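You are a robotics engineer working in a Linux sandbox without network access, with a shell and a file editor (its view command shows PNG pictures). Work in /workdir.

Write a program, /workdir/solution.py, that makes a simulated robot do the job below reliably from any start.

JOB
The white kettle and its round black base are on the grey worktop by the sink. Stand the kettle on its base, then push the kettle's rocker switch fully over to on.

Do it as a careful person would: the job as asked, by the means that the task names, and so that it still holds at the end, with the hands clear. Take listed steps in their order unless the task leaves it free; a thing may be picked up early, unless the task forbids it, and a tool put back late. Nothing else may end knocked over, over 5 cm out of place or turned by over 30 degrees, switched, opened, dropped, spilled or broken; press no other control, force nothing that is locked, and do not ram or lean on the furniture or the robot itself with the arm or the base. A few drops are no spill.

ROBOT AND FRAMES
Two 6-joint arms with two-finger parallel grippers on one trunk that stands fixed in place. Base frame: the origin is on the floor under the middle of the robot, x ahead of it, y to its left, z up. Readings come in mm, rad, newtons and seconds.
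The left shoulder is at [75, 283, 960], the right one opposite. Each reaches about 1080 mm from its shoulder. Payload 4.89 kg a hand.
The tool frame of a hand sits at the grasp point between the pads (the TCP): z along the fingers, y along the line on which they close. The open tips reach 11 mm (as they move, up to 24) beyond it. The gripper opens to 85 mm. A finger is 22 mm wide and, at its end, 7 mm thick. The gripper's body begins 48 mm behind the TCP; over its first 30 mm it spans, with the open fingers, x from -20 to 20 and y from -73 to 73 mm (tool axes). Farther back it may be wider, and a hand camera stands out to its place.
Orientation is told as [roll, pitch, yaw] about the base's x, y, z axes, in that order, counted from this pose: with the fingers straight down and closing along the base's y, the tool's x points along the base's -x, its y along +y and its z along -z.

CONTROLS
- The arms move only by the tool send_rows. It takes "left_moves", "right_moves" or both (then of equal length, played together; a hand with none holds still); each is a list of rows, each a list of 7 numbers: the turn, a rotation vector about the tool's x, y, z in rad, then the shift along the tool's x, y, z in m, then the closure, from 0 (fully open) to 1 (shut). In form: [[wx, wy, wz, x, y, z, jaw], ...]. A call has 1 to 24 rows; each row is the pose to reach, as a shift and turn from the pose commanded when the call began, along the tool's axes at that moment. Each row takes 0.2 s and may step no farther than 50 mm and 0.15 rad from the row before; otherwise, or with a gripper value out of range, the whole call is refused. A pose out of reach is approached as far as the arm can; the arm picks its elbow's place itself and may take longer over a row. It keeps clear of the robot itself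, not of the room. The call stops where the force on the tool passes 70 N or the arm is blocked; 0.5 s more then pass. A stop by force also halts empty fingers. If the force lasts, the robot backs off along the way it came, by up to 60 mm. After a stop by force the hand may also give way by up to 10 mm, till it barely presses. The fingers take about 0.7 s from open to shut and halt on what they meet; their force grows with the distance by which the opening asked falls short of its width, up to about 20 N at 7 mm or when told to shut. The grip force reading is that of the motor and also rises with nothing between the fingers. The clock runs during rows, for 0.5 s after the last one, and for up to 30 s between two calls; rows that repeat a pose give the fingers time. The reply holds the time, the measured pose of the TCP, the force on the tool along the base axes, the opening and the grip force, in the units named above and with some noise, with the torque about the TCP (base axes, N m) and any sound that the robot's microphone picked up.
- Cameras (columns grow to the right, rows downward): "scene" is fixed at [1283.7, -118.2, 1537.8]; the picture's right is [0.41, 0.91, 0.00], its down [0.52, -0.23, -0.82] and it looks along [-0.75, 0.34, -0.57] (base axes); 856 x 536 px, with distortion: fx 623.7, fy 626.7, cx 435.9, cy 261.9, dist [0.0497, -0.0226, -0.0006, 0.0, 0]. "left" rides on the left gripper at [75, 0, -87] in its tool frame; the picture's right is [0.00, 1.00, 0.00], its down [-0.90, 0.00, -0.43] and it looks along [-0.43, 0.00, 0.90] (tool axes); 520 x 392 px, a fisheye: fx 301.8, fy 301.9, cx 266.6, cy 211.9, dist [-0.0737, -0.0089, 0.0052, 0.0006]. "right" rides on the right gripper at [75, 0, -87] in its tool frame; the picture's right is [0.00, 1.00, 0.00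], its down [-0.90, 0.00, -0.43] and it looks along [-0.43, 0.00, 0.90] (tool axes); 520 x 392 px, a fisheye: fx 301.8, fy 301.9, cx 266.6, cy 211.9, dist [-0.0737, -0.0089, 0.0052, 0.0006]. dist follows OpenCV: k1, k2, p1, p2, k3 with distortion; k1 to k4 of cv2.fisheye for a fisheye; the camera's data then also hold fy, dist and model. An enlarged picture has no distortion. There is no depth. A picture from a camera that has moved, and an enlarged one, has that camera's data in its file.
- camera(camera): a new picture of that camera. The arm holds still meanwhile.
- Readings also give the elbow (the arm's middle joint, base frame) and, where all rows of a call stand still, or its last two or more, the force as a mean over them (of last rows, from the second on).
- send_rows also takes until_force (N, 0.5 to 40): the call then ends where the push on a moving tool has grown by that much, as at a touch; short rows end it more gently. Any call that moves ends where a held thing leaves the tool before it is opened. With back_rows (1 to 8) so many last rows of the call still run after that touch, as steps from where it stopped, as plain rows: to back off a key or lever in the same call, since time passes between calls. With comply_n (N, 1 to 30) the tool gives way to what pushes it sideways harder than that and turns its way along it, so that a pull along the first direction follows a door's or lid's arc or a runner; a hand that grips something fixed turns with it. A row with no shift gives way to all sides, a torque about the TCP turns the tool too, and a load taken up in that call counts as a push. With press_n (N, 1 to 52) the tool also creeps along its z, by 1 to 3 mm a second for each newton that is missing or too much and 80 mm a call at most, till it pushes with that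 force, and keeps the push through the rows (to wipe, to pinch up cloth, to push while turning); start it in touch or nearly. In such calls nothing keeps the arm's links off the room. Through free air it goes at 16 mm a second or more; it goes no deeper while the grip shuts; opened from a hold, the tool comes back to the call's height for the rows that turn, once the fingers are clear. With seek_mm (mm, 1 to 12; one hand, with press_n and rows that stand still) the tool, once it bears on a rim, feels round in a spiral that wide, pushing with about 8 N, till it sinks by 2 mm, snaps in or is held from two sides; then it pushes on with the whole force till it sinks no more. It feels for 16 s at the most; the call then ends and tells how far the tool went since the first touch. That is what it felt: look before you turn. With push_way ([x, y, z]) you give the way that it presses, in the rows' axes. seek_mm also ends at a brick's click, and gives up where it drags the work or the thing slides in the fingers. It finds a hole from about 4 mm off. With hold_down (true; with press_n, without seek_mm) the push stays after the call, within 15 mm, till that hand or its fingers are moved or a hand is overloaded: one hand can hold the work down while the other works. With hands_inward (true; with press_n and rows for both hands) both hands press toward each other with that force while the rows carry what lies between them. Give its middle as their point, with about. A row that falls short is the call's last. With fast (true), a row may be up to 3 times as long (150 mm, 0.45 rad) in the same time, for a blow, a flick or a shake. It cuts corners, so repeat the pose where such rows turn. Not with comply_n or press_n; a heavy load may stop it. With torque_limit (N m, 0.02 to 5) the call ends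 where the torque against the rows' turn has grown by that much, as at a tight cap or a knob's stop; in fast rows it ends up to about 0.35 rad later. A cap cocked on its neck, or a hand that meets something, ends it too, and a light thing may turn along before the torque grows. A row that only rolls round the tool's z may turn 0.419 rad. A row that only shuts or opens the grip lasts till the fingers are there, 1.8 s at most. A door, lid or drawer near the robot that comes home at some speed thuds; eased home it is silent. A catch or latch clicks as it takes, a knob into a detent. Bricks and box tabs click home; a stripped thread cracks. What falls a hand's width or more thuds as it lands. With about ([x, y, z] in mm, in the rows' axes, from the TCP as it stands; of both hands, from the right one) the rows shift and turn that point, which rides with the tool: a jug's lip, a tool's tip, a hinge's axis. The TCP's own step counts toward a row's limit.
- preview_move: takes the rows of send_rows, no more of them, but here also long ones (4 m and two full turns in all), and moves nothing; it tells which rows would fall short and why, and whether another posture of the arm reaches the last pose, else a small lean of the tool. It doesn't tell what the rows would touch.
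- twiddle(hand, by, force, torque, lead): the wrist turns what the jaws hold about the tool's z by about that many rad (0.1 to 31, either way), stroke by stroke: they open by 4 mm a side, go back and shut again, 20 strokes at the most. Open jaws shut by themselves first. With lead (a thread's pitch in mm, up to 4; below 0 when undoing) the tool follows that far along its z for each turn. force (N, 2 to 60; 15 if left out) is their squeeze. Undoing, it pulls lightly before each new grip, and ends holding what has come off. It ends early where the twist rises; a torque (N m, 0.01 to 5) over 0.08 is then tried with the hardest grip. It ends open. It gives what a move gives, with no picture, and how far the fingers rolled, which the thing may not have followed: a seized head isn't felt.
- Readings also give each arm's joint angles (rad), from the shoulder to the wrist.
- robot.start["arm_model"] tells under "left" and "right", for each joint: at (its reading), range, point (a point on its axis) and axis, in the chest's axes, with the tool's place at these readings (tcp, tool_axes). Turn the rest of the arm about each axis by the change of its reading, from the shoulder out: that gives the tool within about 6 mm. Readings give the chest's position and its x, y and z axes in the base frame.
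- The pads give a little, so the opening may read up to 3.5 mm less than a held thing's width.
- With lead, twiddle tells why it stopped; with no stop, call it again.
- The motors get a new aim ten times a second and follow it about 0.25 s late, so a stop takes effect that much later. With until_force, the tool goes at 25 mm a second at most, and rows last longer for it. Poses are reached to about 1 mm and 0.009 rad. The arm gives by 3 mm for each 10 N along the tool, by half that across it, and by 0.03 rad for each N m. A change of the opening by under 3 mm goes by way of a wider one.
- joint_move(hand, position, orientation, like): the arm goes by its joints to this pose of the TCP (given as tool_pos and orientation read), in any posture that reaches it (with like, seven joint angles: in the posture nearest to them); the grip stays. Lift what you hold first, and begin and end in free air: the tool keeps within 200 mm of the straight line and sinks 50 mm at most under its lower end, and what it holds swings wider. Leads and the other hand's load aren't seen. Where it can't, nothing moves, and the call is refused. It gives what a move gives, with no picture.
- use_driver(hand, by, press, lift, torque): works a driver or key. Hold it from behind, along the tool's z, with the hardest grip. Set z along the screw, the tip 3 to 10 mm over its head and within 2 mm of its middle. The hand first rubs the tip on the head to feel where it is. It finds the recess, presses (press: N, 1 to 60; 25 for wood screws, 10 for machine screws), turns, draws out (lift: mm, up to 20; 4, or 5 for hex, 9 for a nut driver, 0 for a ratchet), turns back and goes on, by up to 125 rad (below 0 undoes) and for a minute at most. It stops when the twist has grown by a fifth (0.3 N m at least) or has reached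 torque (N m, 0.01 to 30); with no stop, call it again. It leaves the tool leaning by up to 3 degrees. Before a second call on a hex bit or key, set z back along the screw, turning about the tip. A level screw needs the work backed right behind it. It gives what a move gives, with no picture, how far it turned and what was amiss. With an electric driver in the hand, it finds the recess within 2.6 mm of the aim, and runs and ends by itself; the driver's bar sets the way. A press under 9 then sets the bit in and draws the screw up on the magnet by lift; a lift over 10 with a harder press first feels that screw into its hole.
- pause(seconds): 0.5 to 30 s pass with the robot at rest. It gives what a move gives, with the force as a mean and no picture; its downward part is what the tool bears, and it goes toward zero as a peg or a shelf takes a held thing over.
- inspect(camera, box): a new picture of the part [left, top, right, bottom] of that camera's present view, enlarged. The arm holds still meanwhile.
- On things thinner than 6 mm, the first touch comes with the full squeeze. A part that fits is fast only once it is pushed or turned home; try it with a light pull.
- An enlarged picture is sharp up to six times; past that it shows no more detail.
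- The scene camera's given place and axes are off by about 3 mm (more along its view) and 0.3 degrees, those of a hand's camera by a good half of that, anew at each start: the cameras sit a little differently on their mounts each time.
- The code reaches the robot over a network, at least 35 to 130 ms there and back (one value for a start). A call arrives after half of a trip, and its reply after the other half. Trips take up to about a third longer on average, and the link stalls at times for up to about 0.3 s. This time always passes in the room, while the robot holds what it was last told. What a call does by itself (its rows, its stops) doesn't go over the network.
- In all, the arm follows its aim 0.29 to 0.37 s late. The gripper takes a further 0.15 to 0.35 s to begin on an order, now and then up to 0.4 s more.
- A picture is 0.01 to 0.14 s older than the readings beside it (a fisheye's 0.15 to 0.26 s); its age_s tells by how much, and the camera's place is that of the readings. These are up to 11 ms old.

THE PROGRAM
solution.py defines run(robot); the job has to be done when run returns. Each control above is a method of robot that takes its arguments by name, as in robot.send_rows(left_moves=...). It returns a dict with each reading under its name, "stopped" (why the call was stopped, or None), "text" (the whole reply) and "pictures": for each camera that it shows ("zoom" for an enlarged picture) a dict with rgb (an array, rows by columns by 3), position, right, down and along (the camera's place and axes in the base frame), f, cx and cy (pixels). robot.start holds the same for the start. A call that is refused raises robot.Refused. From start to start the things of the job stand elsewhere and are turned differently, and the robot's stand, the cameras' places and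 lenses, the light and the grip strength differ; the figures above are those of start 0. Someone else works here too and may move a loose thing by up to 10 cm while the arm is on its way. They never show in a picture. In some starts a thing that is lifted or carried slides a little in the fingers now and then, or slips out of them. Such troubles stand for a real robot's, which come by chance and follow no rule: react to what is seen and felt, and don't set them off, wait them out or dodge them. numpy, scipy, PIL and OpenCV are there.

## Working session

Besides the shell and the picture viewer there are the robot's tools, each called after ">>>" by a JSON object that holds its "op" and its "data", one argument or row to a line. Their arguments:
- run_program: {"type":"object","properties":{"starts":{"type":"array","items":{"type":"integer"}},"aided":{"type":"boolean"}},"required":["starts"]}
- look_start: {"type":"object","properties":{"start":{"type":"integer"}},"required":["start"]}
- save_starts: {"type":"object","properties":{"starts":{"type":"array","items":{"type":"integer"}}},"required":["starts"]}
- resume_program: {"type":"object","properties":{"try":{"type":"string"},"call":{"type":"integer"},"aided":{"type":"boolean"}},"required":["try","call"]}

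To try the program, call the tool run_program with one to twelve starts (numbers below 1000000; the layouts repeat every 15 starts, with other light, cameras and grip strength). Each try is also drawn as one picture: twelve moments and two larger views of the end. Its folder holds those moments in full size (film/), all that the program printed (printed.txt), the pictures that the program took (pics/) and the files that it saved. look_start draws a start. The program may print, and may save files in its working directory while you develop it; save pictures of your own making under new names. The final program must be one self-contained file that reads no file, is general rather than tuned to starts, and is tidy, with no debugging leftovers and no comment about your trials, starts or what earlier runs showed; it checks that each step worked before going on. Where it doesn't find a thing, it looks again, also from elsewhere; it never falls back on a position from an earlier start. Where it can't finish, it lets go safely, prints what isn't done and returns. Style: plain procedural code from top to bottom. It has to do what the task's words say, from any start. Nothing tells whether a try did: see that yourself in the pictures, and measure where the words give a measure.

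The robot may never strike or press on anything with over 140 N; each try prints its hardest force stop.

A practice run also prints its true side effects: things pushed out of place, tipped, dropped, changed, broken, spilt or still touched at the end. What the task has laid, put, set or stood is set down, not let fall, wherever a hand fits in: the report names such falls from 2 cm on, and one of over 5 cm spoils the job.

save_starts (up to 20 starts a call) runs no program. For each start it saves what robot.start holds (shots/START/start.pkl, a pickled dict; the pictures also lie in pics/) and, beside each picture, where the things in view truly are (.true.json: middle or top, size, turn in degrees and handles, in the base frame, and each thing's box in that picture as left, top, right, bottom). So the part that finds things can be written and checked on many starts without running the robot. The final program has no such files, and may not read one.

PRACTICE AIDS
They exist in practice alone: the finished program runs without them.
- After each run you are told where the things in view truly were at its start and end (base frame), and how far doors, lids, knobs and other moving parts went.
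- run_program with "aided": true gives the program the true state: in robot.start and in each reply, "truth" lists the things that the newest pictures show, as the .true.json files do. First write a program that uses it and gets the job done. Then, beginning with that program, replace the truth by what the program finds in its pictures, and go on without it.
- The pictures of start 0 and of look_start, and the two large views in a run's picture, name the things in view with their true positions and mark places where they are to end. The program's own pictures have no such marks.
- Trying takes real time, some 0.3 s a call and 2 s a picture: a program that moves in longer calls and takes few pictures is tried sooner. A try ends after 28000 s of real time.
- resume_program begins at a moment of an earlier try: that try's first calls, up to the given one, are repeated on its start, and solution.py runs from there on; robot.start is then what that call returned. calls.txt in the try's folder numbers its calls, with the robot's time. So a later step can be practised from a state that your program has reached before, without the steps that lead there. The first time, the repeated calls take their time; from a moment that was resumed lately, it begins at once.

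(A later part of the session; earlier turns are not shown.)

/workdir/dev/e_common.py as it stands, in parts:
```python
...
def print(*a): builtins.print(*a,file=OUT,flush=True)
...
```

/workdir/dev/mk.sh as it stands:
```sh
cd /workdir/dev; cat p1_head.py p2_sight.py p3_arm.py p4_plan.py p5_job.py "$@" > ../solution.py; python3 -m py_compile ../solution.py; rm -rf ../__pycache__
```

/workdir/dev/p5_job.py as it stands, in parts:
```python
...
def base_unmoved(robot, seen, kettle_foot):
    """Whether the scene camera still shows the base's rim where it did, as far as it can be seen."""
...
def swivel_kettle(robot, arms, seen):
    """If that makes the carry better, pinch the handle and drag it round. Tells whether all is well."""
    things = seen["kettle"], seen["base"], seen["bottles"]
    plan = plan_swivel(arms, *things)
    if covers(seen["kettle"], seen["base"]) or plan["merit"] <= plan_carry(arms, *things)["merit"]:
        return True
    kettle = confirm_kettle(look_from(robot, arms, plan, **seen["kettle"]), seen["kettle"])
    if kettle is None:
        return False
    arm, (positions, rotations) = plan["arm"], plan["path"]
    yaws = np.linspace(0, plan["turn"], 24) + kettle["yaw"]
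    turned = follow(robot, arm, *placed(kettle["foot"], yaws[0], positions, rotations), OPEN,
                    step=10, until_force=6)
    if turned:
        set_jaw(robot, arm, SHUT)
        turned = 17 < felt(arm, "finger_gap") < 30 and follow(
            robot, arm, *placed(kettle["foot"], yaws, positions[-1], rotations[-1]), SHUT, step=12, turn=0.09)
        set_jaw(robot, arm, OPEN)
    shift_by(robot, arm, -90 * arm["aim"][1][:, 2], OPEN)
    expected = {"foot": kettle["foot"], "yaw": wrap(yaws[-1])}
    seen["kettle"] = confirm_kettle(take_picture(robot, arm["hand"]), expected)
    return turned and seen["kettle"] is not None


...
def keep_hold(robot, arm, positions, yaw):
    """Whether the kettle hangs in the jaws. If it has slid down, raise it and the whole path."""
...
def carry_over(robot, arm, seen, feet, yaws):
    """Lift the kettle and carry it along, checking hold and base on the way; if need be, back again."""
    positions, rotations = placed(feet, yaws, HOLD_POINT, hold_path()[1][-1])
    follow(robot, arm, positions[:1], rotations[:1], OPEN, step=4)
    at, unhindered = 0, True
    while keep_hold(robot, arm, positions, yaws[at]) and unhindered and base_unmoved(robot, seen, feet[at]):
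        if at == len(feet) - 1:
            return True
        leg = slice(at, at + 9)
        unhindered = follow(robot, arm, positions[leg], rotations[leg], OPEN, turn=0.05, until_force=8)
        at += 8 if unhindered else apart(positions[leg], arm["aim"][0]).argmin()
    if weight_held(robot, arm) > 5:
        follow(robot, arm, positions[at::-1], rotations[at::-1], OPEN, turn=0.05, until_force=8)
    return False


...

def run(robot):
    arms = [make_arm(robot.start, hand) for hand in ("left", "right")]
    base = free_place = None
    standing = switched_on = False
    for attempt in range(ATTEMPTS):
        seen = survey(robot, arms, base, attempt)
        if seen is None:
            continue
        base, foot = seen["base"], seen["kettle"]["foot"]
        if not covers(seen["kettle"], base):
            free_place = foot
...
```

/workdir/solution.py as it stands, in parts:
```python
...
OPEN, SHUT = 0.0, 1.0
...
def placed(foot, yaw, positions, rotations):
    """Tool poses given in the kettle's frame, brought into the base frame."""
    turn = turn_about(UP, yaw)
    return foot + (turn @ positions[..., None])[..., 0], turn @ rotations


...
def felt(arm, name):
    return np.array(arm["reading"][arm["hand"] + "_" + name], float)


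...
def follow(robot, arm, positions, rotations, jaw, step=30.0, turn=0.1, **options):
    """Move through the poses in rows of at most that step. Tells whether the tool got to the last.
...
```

```bash
cd /workdir && python3 - <<'EOF'
def edit(p,pairs):
    s=open(p).read()
    for a,b in pairs:
        assert s.count(a)==1,a
        s=s.replace(a,b)
    open(p,'w').write(s)
edit('dev/p5_job.py',[
('''        turned = 17 < felt(arm, "finger_gap") < 30 and follow(
            robot, arm, *placed(kettle["foot"], yaws, positions[-1], rotations[-1]), SHUT, step=12, turn=0.09)
''','''        sweep = placed(kettle["foot"], yaws, positions[-1], rotations[-1])
        turned = 17 < felt(arm, "finger_gap") < 30 and follow(robot, arm, *sweep, SHUT, step=12, turn=0.09)
'''),
('''    at, unhindered = 0, True
    while keep_hold(robot, arm, positions, yaws[at]) and unhindered and base_unmoved(robot, seen, feet[at]):''',
'''    at, free = 0, True
    while keep_hold(robot, arm, positions, yaws[at]) and free and base_unmoved(robot, seen, feet[at]):'''),
('''        unhindered = follow(''','''        free = follow('''),
("at += 8 if unhindered else","at += 8 if free else"),
('''def run(robot):
''','''def run(robot):
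    """Look, stand the kettle on its base, switch it on; after a failed step, begin with a new look."""
'''),
])
EOF
sh dev/mk.sh && cp solution.py dev/final_candidate.py && grep -c -e pickle -e 'open(' -e truth -e _FAULTS solution.py; tail -3 solution.py; md5sum solution.py
```

```text
0
        print("Not done: the kettle stands on its base, but its switch has not stayed on.")
    else:
        print("Not done: the kettle was not seen to stand on its base, and is not switched on.")
16746032c121af38d241b3e7f31f8d19  solution.py
```

>>> {"op": "run_program", "data": {
  "starts": [30000,30001,30002,30003,30004,30005,30006,30007]
}}

```text
start 30000: the program ran to its end; ended at 159 s after 70 calls; force stops 0; side effects: none; picture: runs/035_start30000/film.png
truly, at the start (base frame, mm): kettle middle [727.0, 179.0, 1008.0], turned 127.0 degrees; kettle base top [940.0, 259.0, 927.0], turned -135.0 degrees; kettle switch middle [789.0, 256.0, 932.0], turned to -0.0 degrees (shut 0.0, open 14.0); dish soap pump middle [655.0, 533.0, 1101.0], slid to -0.0 (shut 0.0, open 12.0); kettle lid middle [743.0, 156.0, 1109.0], turned to -0.0 degrees (shut 0.0, open 82.0); dish soap bottle middle [663.0, 536.0, 996.0], turned -20.0 degrees
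truly, at the end (base frame, mm): kettle middle [937.0, 231.0, 1024.0], turned -103.0 degrees; kettle switch middle [839.0, 229.0, 939.0], turned to 14.0 degrees (shut 0.0, open 14.0); dish soap pump middle [655.0, 533.0, 1101.0], slid to -0.0 (shut 0.0, open 12.0)
truly, parts that move: kettle switch turns from 0 (shut) to 14 (open) degrees: -0 at the start, -0 to 14 on the way, 14 at the end; dish soap pump slides from 0 (shut) to 12 (open) mm: -0 at the start, -0 to -0 on the way, -0 at the end; kettle lid turns from 0 (shut) to 82 (open) degrees: -0 at the start, -0 to -0 on the way, -0 at the end; spray bottle trigger turns from 0 (shut) to 20 (open) degrees: -0 at the start, -0 to -0 on the way, -0 at the end
Done: the kettle stands on its base and is switched on.

start 30001: the program ran to its end; ended at 156 s after 68 calls; force stops 0; side effects: none; picture: runs/035_start30001/film.png
truly, at the start (base frame, mm): kettle middle [632.0, 317.0, 1008.0], turned 153.0 degrees; kettle base top [1033.0, 244.0, 927.0], turned 0.0 degrees; kettle switch middle [655.0, 414.0, 932.0], turned to -0.0 degrees (shut 0.0, open 14.0); kettle lid middle [657.0, 304.0, 1109.0], turned to -0.0 degrees (shut 0.0, open 82.0); dish soap pump middle [655.0, 533.0, 1101.0], slid to -0.0 (shut 0.0, open 12.0); dish soap bottle middle [663.0, 536.0, 996.0], turned -20.0 degrees
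truly, at the end (base frame, mm): kettle middle [1032.0, 214.0, 1024.0], turned -98.0 degrees; kettle switch middle [934.0, 205.0, 939.0], turned to 14.0 degrees (shut 0.0, open 14.0); dish soap pump middle [655.0, 533.0, 1101.0], slid to -0.0 (shut 0.0, open 12.0)
truly, parts that move: kettle switch turns from 0 (shut) to 14 (open) degrees: -0 at the start, -0 to 14 on the way, 14 at the end; kettle lid turns from 0 (shut) to 82 (open) degrees: -0 at the start, -0 to -0 on the way, -0 at the end; dish soap pump slides from 0 (shut) to 12 (open) mm: -0 at the start, -0 to -0 on the way, -0 at the end; spray bottle trigger turns from 0 (shut) to 20 (open) degrees: -0 at the start, -0 to -0 on the way, -0 at the end
Done: the kettle stands on its base and is switched on.

start 30002: the program ran to its end; ended at 158 s after 69 calls; force stops 0; side effects: none; picture: runs/035_start30002/film.png
truly, at the start (base frame, mm): kettle middle [708.0, 175.0, 1008.0], turned 119.0 degrees; kettle base top [940.0, 259.0, 927.0], turned -135.0 degrees; kettle switch middle [780.0, 243.0, 932.0], turned to -0.0 degrees (shut 0.0, open 14.0); dish soap pump middle [655.0, 533.0, 1101.0], slid to -0.0 (shut 0.0, open 12.0); dish soap bottle middle [663.0, 536.0, 996.0], turned -20.0 degrees; kettle lid middle [721.0, 151.0, 1109.0], turned to -0.0 degrees (shut 0.0, open 82.0)
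truly, at the end (base frame, mm): kettle middle [936.0, 227.0, 1024.0], turned -102.0 degrees; kettle switch middle [838.0, 224.0, 939.0], turned to 14.0 degrees (shut 0.0, open 14.0); dish soap pump middle [655.0, 533.0, 1101.0], slid to -0.0 (shut 0.0, open 12.0)
truly, parts that move: kettle switch turns from 0 (shut) to 14 (open) degrees: -0 at the start, -0 to 14 on the way, 14 at the end; dish soap pump slides from 0 (shut) to 12 (open) mm: -0 at the start, -0 to -0 on the way, -0 at the end; kettle lid turns from 0 (shut) to 82 (open) degrees: -0 at the start, -0 to -0 on the way, -0 at the end; spray bottle trigger turns from 0 (shut) to 20 (open) degrees: -0 at the start, -0 to -0 on the way, -0 at the end
Done: the kettle stands on its base and is switched on.

start 30003: the program ran to its end; ended at 166 s after 69 calls; force stops 0; side effects: none; picture: runs/035_start30003/film.png
truly, at the start (base frame, mm): kettle middle [629.0, 315.0, 1008.0], turned 136.0 degrees; kettle base top [917.0, 264.0, 927.0], turned 139.0 degrees; kettle switch middle [678.0, 402.0, 932.0], turned to -0.0 degrees (shut 0.0, open 14.0); kettle lid middle [648.0, 296.0, 1109.0], turned to -0.0 degrees (shut 0.0, open 82.0); dish soap pump middle [655.0, 533.0, 1101.0], slid to -0.0 (shut 0.0, open 12.0)
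truly, at the end (base frame, mm): kettle middle [916.0, 232.0, 1024.0], turned -95.0 degrees; kettle switch middle [819.0, 216.0, 939.0], turned to 14.0 degrees (shut 0.0, open 14.0); dish soap pump middle [655.0, 533.0, 1101.0], slid to -0.0 (shut 0.0, open 12.0)
truly, parts that move: kettle switch turns from 0 (shut) to 14 (open) degrees: -0 at the start, -0 to 14 on the way, 14 at the end; kettle lid turns from 0 (shut) to 82 (open) degrees: -0 at the start, -0 to -0 on the way, -0 at the end; dish soap pump slides from 0 (shut) to 12 (open) mm: -0 at the start, -0 to -0 on the way, -0 at the end; spray bottle trigger turns from 0 (shut) to 20 (open) degrees: -0 at the start, -0 to -0 on the way, -0 at the end
Done: the kettle stands on its base and is switched on.

start 30004: the program ran to its end; ended at 150 s after 68 calls; force stops 0; side effects: none; picture: runs/035_start30004/film.png
truly, at the start (base frame, mm): kettle middle [761.0, 206.0, 1008.0], turned -62.0 degrees; kettle base top [940.0, 330.0, 927.0], turned -135.0 degrees; kettle switch middle [687.0, 139.0, 932.0], turned to -0.0 degrees (shut 0.0, open 14.0); kettle lid middle [748.0, 231.0, 1109.0], turned to -0.0 degrees (shut 0.0, open 82.0); dish soap pump middle [655.0, 604.0, 1101.0], slid to -0.0 (shut 0.0, open 12.0)
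truly, at the end (base frame, mm): kettle middle [936.0, 301.0, 1024.0], turned -99.0 degrees; kettle switch middle [838.0, 293.0, 939.0], turned to 14.0 degrees (shut 0.0, open 14.0)
truly, parts that move: kettle switch turns from 0 (shut) to 14 (open) degrees: -0 at the start, -0 to 14 on the way, 14 at the end; kettle lid turns from 0 (shut) to 82 (open) degrees: -0 at the start, -0 to -0 on the way, -0 at the end; dish soap pump slides from 0 (shut) to 12 (open) mm: -0 at the start, -0 to -0 on the way, -0 at the end; spray bottle trigger turns from 0 (shut) to 20 (open) degrees: -0 at the start, -0 to -0 on the way, -0 at the end
Done: the kettle stands on its base and is switched on.

start 30005: the program ran to its end; ended at 166 s after 70 calls; force stops 0; side effects: none; picture: runs/035_start30005/film.png
truly, at the start (base frame, mm): kettle middle [701.0, 247.0, 1008.0], turned 45.0 degrees; kettle base top [945.0, 289.0, 927.0], turned 136.0 degrees; kettle switch middle [786.0, 195.0, 932.0], turned to -0.0 degrees (shut 0.0, open 14.0); kettle lid middle [681.0, 228.0, 1109.0], turned to -0.0 degrees (shut 0.0, open 82.0); dish soap pump middle [620.0, 568.0, 1101.0], slid to -0.0 (shut 0.0, open 12.0); dish soap bottle middle [628.0, 571.0, 996.0], turned -20.0 degrees
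truly, at the end (base frame, mm): kettle middle [945.0, 258.0, 1024.0], turned -96.0 degrees; kettle switch middle [848.0, 245.0, 939.0], turned to 14.0 degrees (shut 0.0, open 14.0); dish soap pump middle [620.0, 568.0, 1101.0], slid to -0.0 (shut 0.0, open 12.0)
truly, parts that move: kettle switch turns from 0 (shut) to 14 (open) degrees: -0 at the start, -0 to 14 on the way, 14 at the end; kettle lid turns from 0 (shut) to 82 (open) degrees: -0 at the start, -0 to -0 on the way, -0 at the end; dish soap pump slides from 0 (shut) to 12 (open) mm: -0 at the start, -0 to -0 on the way, -0 at the end; spray bottle trigger turns from 0 (shut) to 20 (open) degrees: -0 at the start, -0 to -0 on the way, -0 at the end
Done: the kettle stands on its base and is switched on.

start 30006: the program ran to its end; ended at 158 s after 70 calls; force stops 0; side effects: none; picture: runs/035_start30006/film.png
truly, at the start (base frame, mm): kettle middle [715.0, 182.0, 1008.0], turned 45.0 degrees; kettle base top [905.0, 294.0, 927.0], turned -135.0 degrees; kettle switch middle [801.0, 131.0, 932.0], turned to -0.0 degrees (shut 0.0, open 14.0); dish soap pump middle [620.0, 568.0, 1101.0], slid to -0.0 (shut 0.0, open 12.0); kettle lid middle [695.0, 163.0, 1109.0], turned to -0.0 degrees (shut 0.0, open 82.0); dish soap bottle middle [628.0, 571.0, 996.0], turned -20.0 degrees
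truly, at the end (base frame, mm): kettle middle [900.0, 265.0, 1024.0], turned -105.0 degrees; kettle switch middle [801.0, 268.0, 939.0], turned to 14.0 degrees (shut 0.0, open 14.0)
truly, parts that move: kettle switch turns from 0 (shut) to 14 (open) degrees: -0 at the start, -0 to 14 on the way, 14 at the end; dish soap pump slides from 0 (shut) to 12 (open) mm: -0 at the start, -0 to -0 on the way, -0 at the end; kettle lid turns from 0 (shut) to 82 (open) degrees: -0 at the start, -0 to -0 on the way, -0 at the end; spray bottle trigger turns from 0 (shut) to 20 (open) degrees: -0 at the start, -0 to -0 on the way, -0 at the end
Done: the kettle stands on its base and is switched on.

start 30007: the program ran to its end; ended at 156 s after 69 calls; force stops 0; side effects: none; picture: runs/035_start30007/film.png
truly, at the start (base frame, mm): kettle middle [756.0, 144.0, 1008.0], turned -26.0 degrees; kettle base top [976.0, 224.0, 927.0], turned -135.0 degrees; kettle switch middle [735.0, 47.0, 932.0], turned to -0.0 degrees (shut 0.0, open 14.0); dish soap pump middle [690.0, 498.0, 1101.0], slid to -0.0 (shut 0.0, open 12.0); kettle lid middle [731.0, 157.0, 1109.0], turned to -0.0 degrees (shut 0.0, open 82.0); dish soap bottle middle [699.0, 501.0, 996.0], turned -20.0 degrees
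truly, at the end (base frame, mm): kettle middle [972.0, 196.0, 1024.0], turned -104.0 degrees; kettle switch middle [874.0, 195.0, 939.0], turned to 14.0 degrees (shut 0.0, open 14.0); dish soap pump middle [690.0, 498.0, 1101.0], slid to -0.0 (shut 0.0, open 12.0)
truly, parts that move: kettle switch turns from 0 (shut) to 14 (open) degrees: -0 at the start, -0 to 14 on the way, 14 at the end; dish soap pump slides from 0 (shut) to 12 (open) mm: -0 at the start, -0 to -0 on the way, -0 at the end; kettle lid turns from 0 (shut) to 82 (open) degrees: -0 at the start, -0 to -0 on the way, -0 at the end; spray bottle trigger turns from 0 (shut) to 20 (open) degrees: -0 at the start, -0 to -0 on the way, -0 at the end
Done: the kettle stands on its base and is switched on.
```

>>> {"op": "run_program", "data": {
  "starts": [30008,30009,30010,30011,30012,30013,30014]
}}

```text
start 30008: the program ran to its end; ended at 152 s after 69 calls; force stops 0; side effects: none; picture: runs/036_start30008/film.png
truly, at the start (base frame, mm): kettle middle [771.0, 319.0, 1008.0], turned -134.0 degrees; kettle base top [989.0, 140.0, 927.0], turned -152.0 degrees; kettle switch middle [686.0, 369.0, 932.0], turned to -0.0 degrees (shut 0.0, open 14.0); dish soap pump middle [690.0, 498.0, 1101.0], slid to -0.0 (shut 0.0, open 12.0); dish soap bottle middle [699.0, 501.0, 996.0], turned -20.0 degrees; kettle lid middle [791.0, 338.0, 1109.0], turned to -0.0 degrees (shut 0.0, open 82.0)
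truly, at the end (base frame, mm): kettle middle [975.0, 115.0, 1024.0], turned -115.0 degrees; kettle switch middle [879.0, 134.0, 939.0], turned to 14.0 degrees (shut 0.0, open 14.0); dish soap pump middle [690.0, 498.0, 1101.0], slid to -0.0 (shut 0.0, open 12.0)
truly, parts that move: kettle switch turns from 0 (shut) to 14 (open) degrees: -0 at the start, -0 to 14 on the way, 14 at the end; dish soap pump slides from 0 (shut) to 12 (open) mm: -0 at the start, -0 to -0 on the way, -0 at the end; kettle lid turns from 0 (shut) to 82 (open) degrees: -0 at the start, -0 to -0 on the way, -0 at the end; spray bottle trigger turns from 0 (shut) to 20 (open) degrees: -0 at the start, -0 to -0 on the way, -0 at the end
Done: the kettle stands on its base and is switched on.

start 30009: the program ran to its end; ended at 149 s after 68 calls; force stops 0; side effects: none; picture: runs/036_start30009/film.png
truly, at the start (base frame, mm): kettle middle [726.0, -258.0, 1008.0], turned -155.0 degrees; kettle base top [792.0, -545.0, 927.0], turned -125.0 degrees; kettle switch middle [663.0, -181.0, 932.0], turned to -0.0 degrees (shut 0.0, open 14.0); kettle lid middle [751.0, -247.0, 1109.0], turned to -0.0 degrees (shut 0.0, open 82.0)
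truly, at the end (base frame, mm): kettle middle [776.0, -572.0, 1024.0], turned -124.0 degrees; kettle base top [792.0, -545.0, 927.0], turned -125.0 degrees; kettle switch middle [684.0, -538.0, 939.0], turned to 14.0 degrees (shut 0.0, open 14.0)
truly, parts that move: kettle switch turns from 0 (shut) to 14 (open) degrees: -0 at the start, -0 to 14 on the way, 14 at the end; kettle lid turns from 0 (shut) to 82 (open) degrees: -0 at the start, -0 to -0 on the way, -0 at the end; dish soap pump slides from 0 (shut) to 12 (open) mm: -0 at the start, -0 to -0 on the way, -0 at the end; spray bottle trigger turns from 0 (shut) to 20 (open) degrees: -0 at the start, -0 to -0 on the way, -0 at the end
Done: the kettle stands on its base and is switched on.

start 30010: the program ran to its end; ended at 163 s after 69 calls; force stops 0; side effects: none; picture: runs/036_start30010/film.png
truly, at the start (base frame, mm): kettle middle [696.0, 327.0, 1008.0], turned 133.0 degrees; kettle base top [940.0, 259.0, 927.0], turned -135.0 degrees; kettle switch middle [751.0, 410.0, 932.0], turned to -0.0 degrees (shut 0.0, open 14.0); dish soap pump middle [655.0, 533.0, 1101.0], slid to -0.0 (shut 0.0, open 12.0); kettle lid middle [714.0, 306.0, 1109.0], turned to -0.0 degrees (shut 0.0, open 82.0); dish soap bottle middle [663.0, 536.0, 996.0], turned -20.0 degrees
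truly, at the end (base frame, mm): kettle middle [934.0, 228.0, 1024.0], turned -98.0 degrees; kettle switch middle [836.0, 218.0, 939.0], turned to 14.0 degrees (shut 0.0, open 14.0); dish soap pump middle [655.0, 533.0, 1101.0], slid to -0.0 (shut 0.0, open 12.0)
truly, parts that move: kettle switch turns from 0 (shut) to 14 (open) degrees: -0 at the start, -0 to 14 on the way, 14 at the end; dish soap pump slides from 0 (shut) to 12 (open) mm: -0 at the start, -0 to -0 on the way, -0 at the end; kettle lid turns from 0 (shut) to 82 (open) degrees: -0 at the start, -0 to -0 on the way, -0 at the end; spray bottle trigger turns from 0 (shut) to 20 (open) degrees: -0 at the start, -0 to -0 on the way, -0 at the end
Done: the kettle stands on its base and is switched on.

start 30011: the program ran to its end; ended at 156 s after 68 calls; force stops 0; side effects: none; picture: runs/036_start30011/film.png
truly, at the start (base frame, mm): kettle middle [632.0, 306.0, 1008.0], turned 145.0 degrees; kettle base top [940.0, 330.0, 927.0], turned -135.0 degrees; kettle switch middle [668.0, 399.0, 932.0], turned to -0.0 degrees (shut 0.0, open 14.0); kettle lid middle [655.0, 289.0, 1109.0], turned to -0.0 degrees (shut 0.0, open 82.0); dish soap pump middle [655.0, 604.0, 1101.0], slid to -0.0 (shut 0.0, open 12.0)
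truly, at the end (base frame, mm): kettle middle [931.0, 297.0, 1024.0], turned -105.0 degrees; kettle switch middle [832.0, 299.0, 939.0], turned to 14.0 degrees (shut 0.0, open 14.0)
truly, parts that move: kettle switch turns from 0 (shut) to 14 (open) degrees: -0 at the start, -0 to 14 on the way, 14 at the end; kettle lid turns from 0 (shut) to 82 (open) degrees: -0 at the start, -0 to -0 on the way, -0 at the end; dish soap pump slides from 0 (shut) to 12 (open) mm: -0 at the start, -0 to -0 on the way, -0 at the end; spray bottle trigger turns from 0 (shut) to 20 (open) degrees: -0 at the start, -0 to -0 on the way, -0 at the end
Done: the kettle stands on its base and is switched on.

start 30012: the program ran to its end; ended at 166 s after 68 calls; force stops 0; side effects: none; picture: runs/036_start30012/film.png
truly, at the start (base frame, mm): kettle middle [686.0, 252.0, 1008.0], turned -158.0 degrees; kettle base top [976.0, 224.0, 927.0], turned -135.0 degrees; kettle switch middle [628.0, 333.0, 932.0], turned to -0.0 degrees (shut 0.0, open 14.0); dish soap pump middle [690.0, 498.0, 1101.0], slid to -0.0 (shut 0.0, open 12.0); kettle lid middle [712.0, 262.0, 1109.0], turned to -0.0 degrees (shut 0.0, open 82.0); dish soap bottle middle [699.0, 501.0, 996.0], turned -20.0 degrees
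truly, at the end (base frame, mm): kettle middle [971.0, 194.0, 1024.0], turned -100.0 degrees; kettle switch middle [873.0, 186.0, 939.0], turned to 14.0 degrees (shut 0.0, open 14.0); dish soap pump middle [690.0, 498.0, 1101.0], slid to -0.0 (shut 0.0, open 12.0)
truly, parts that move: kettle switch turns from 0 (shut) to 14 (open) degrees: -0 at the start, -0 to 14 on the way, 14 at the end; dish soap pump slides from 0 (shut) to 12 (open) mm: -0 at the start, -0 to -0 on the way, -0 at the end; kettle lid turns from 0 (shut) to 82 (open) degrees: -0 at the start, -0 to -0 on the way, -0 at the end; spray bottle trigger turns from 0 (shut) to 20 (open) degrees: -0 at the start, -0 to -0 on the way, -0 at the end
Done: the kettle stands on its base and is switched on.

start 30013: the program ran to its end; ended at 155 s after 69 calls; force stops 0; side effects: none; picture: runs/036_start30013/film.png
truly, at the start (base frame, mm): kettle middle [736.0, 97.0, 1008.0], turned -50.0 degrees; kettle base top [976.0, 224.0, 927.0], turned -135.0 degrees; kettle switch middle [678.0, 16.0, 932.0], turned to -0.0 degrees (shut 0.0, open 14.0); dish soap pump middle [690.0, 498.0, 1101.0], slid to -0.0 (shut 0.0, open 12.0); kettle lid middle [719.0, 119.0, 1109.0], turned to -0.0 degrees (shut 0.0, open 82.0); dish soap bottle middle [699.0, 501.0, 996.0], turned -20.0 degrees
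truly, at the end (base frame, mm): kettle middle [971.0, 194.0, 1024.0], turned -97.0 degrees; kettle switch middle [874.0, 182.0, 939.0], turned to 14.0 degrees (shut 0.0, open 14.0); dish soap pump middle [690.0, 498.0, 1101.0], slid to -0.0 (shut 0.0, open 12.0)
truly, parts that move: kettle switch turns from 0 (shut) to 14 (open) degrees: -0 at the start, -0 to 14 on the way, 14 at the end; dish soap pump slides from 0 (shut) to 12 (open) mm: -0 at the start, -0 to -0 on the way, -0 at the end; kettle lid turns from 0 (shut) to 82 (open) degrees: -0 at the start, -0 to -0 on the way, -0 at the end; spray bottle trigger turns from 0 (shut) to 20 (open) degrees: -0 at the start, -0 to -0 on the way, -0 at the end
Done: the kettle stands on its base and is switched on.

start 30014: the program ran to its end; ended at 150 s after 68 calls; force stops 0; side effects: none; picture: runs/036_start30014/film.png
truly, at the start (base frame, mm): kettle middle [710.0, 393.0, 1008.0], turned -127.0 degrees; kettle base top [940.0, 330.0, 927.0], turned -135.0 degrees; kettle switch middle [618.0, 432.0, 932.0], turned to -0.0 degrees (shut 0.0, open 14.0); dish soap pump middle [655.0, 604.0, 1101.0], slid to -0.0 (shut 0.0, open 12.0); kettle lid middle [727.0, 415.0, 1109.0], turned to -0.0 degrees (shut 0.0, open 82.0); dish soap bottle middle [663.0, 607.0, 996.0], turned -20.0 degrees
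truly, at the end (base frame, mm): kettle middle [939.0, 300.0, 1024.0], turned -97.0 degrees; kettle switch middle [841.0, 289.0, 939.0], turned to 14.0 degrees (shut 0.0, open 14.0); dish soap pump middle [655.0, 604.0, 1101.0], slid to -0.0 (shut 0.0, open 12.0)
truly, parts that move: kettle switch turns from 0 (shut) to 14 (open) degrees: -0 at the start, -0 to 14 on the way, 14 at the end; dish soap pump slides from 0 (shut) to 12 (open) mm: -0 at the start, -0 to -0 on the way, -0 at the end; kettle lid turns from 0 (shut) to 82 (open) degrees: -0 at the start, -0 to -0 on the way, -0 at the end; spray bottle trigger turns from 0 (shut) to 20 (open) degrees: -0 at the start, -0 to -0 on the way, -0 at the end
Done: the kettle stands on its base and is switched on.
```

```bash
cd /workdir && md5sum solution.py runs/036_start30014/solution.py && python3 - <<'EOF'
import glob,numpy as np
from PIL import Image
D=sorted(glob.glob('runs/03[56]_start300*'))
ims=[np.array(Image.open(sorted(glob.glob(d+'/film/*'))[-1]).convert('RGB').resize((400,250))) for d in D]
Image.fromarray(np.vstack([np.hstack(ims[i:i+3]) for i in range(0,15,3)])).save('dev/v.png')
R=[(937,231,-103,940,259),(1032,214,-98,1033,244),(936,227,-102,940,259),(916,232,-95,917,264),(936,301,-99,940,330),(945,258,-96,945,289),(900,265,-105,905,294),(972,196,-104,976,224),(975,115,-115,989,140),(776,-572,-124,792,-545),(934,228,-98,940,259),(931,297,-105,940,330),(971,194,-100,976,224),(971,194,-97,976,224),(939,300,-97,940,330)]
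print([round(float(np.hypot(x-31.5*np.cos(np.radians(a))-bx,y-31.5*np.sin(np.radians(a))-by)),1) for x,y,a,bx,by in R])
EOF
```

```text
16746032c121af38d241b3e7f31f8d19  solution.py
16746032c121af38d241b3e7f31f8d19  runs/036_start30014/solution.py
[4.9, 3.6, 2.8, 1.9, 2.3, 3.3, 3.5, 4.4, 3.6, 1.8, 1.6, 2.7, 1.1, 1.7, 3.1]
```

View /workdir/dev/v.png

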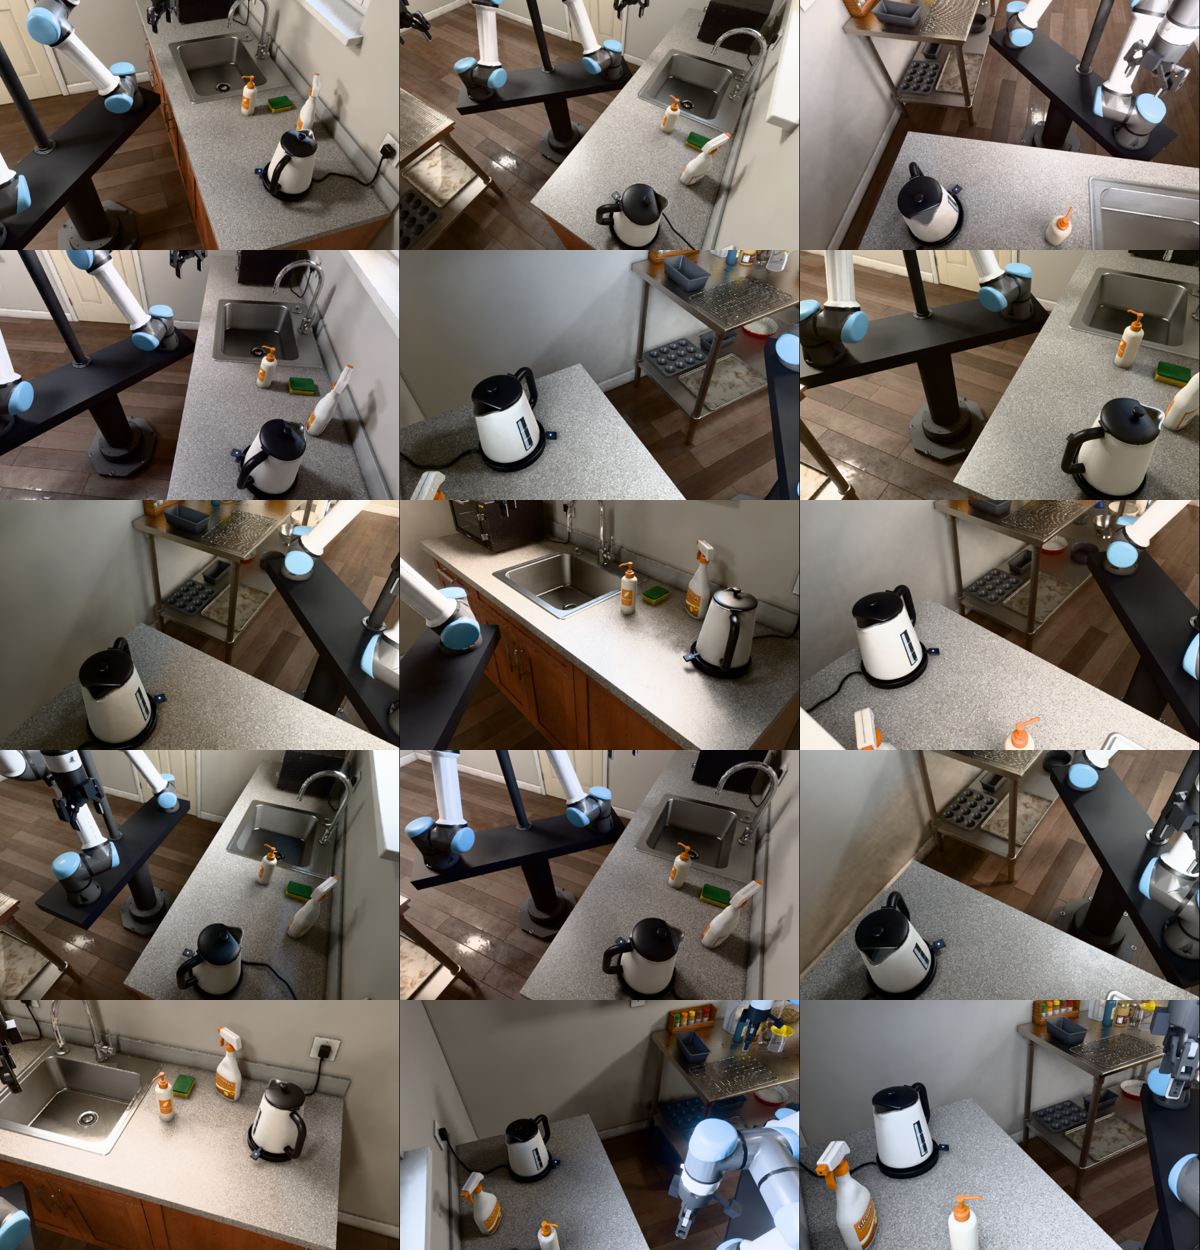

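```bash
cd /workdir && md5sum solution.py dev/final_candidate.py && python3 -m py_compile solution.py && wc -l solution.py && grep -nE "open\(|truth|pickle|imread|imwrite|\.save\(" solution.py; echo "grep rc $?"
```

```text
16746032c121af38d241b3e7f31f8d19  solution.py
16746032c121af38d241b3e7f31f8d19  dev/final_candidate.py
877 solution.py
grep rc 1
```

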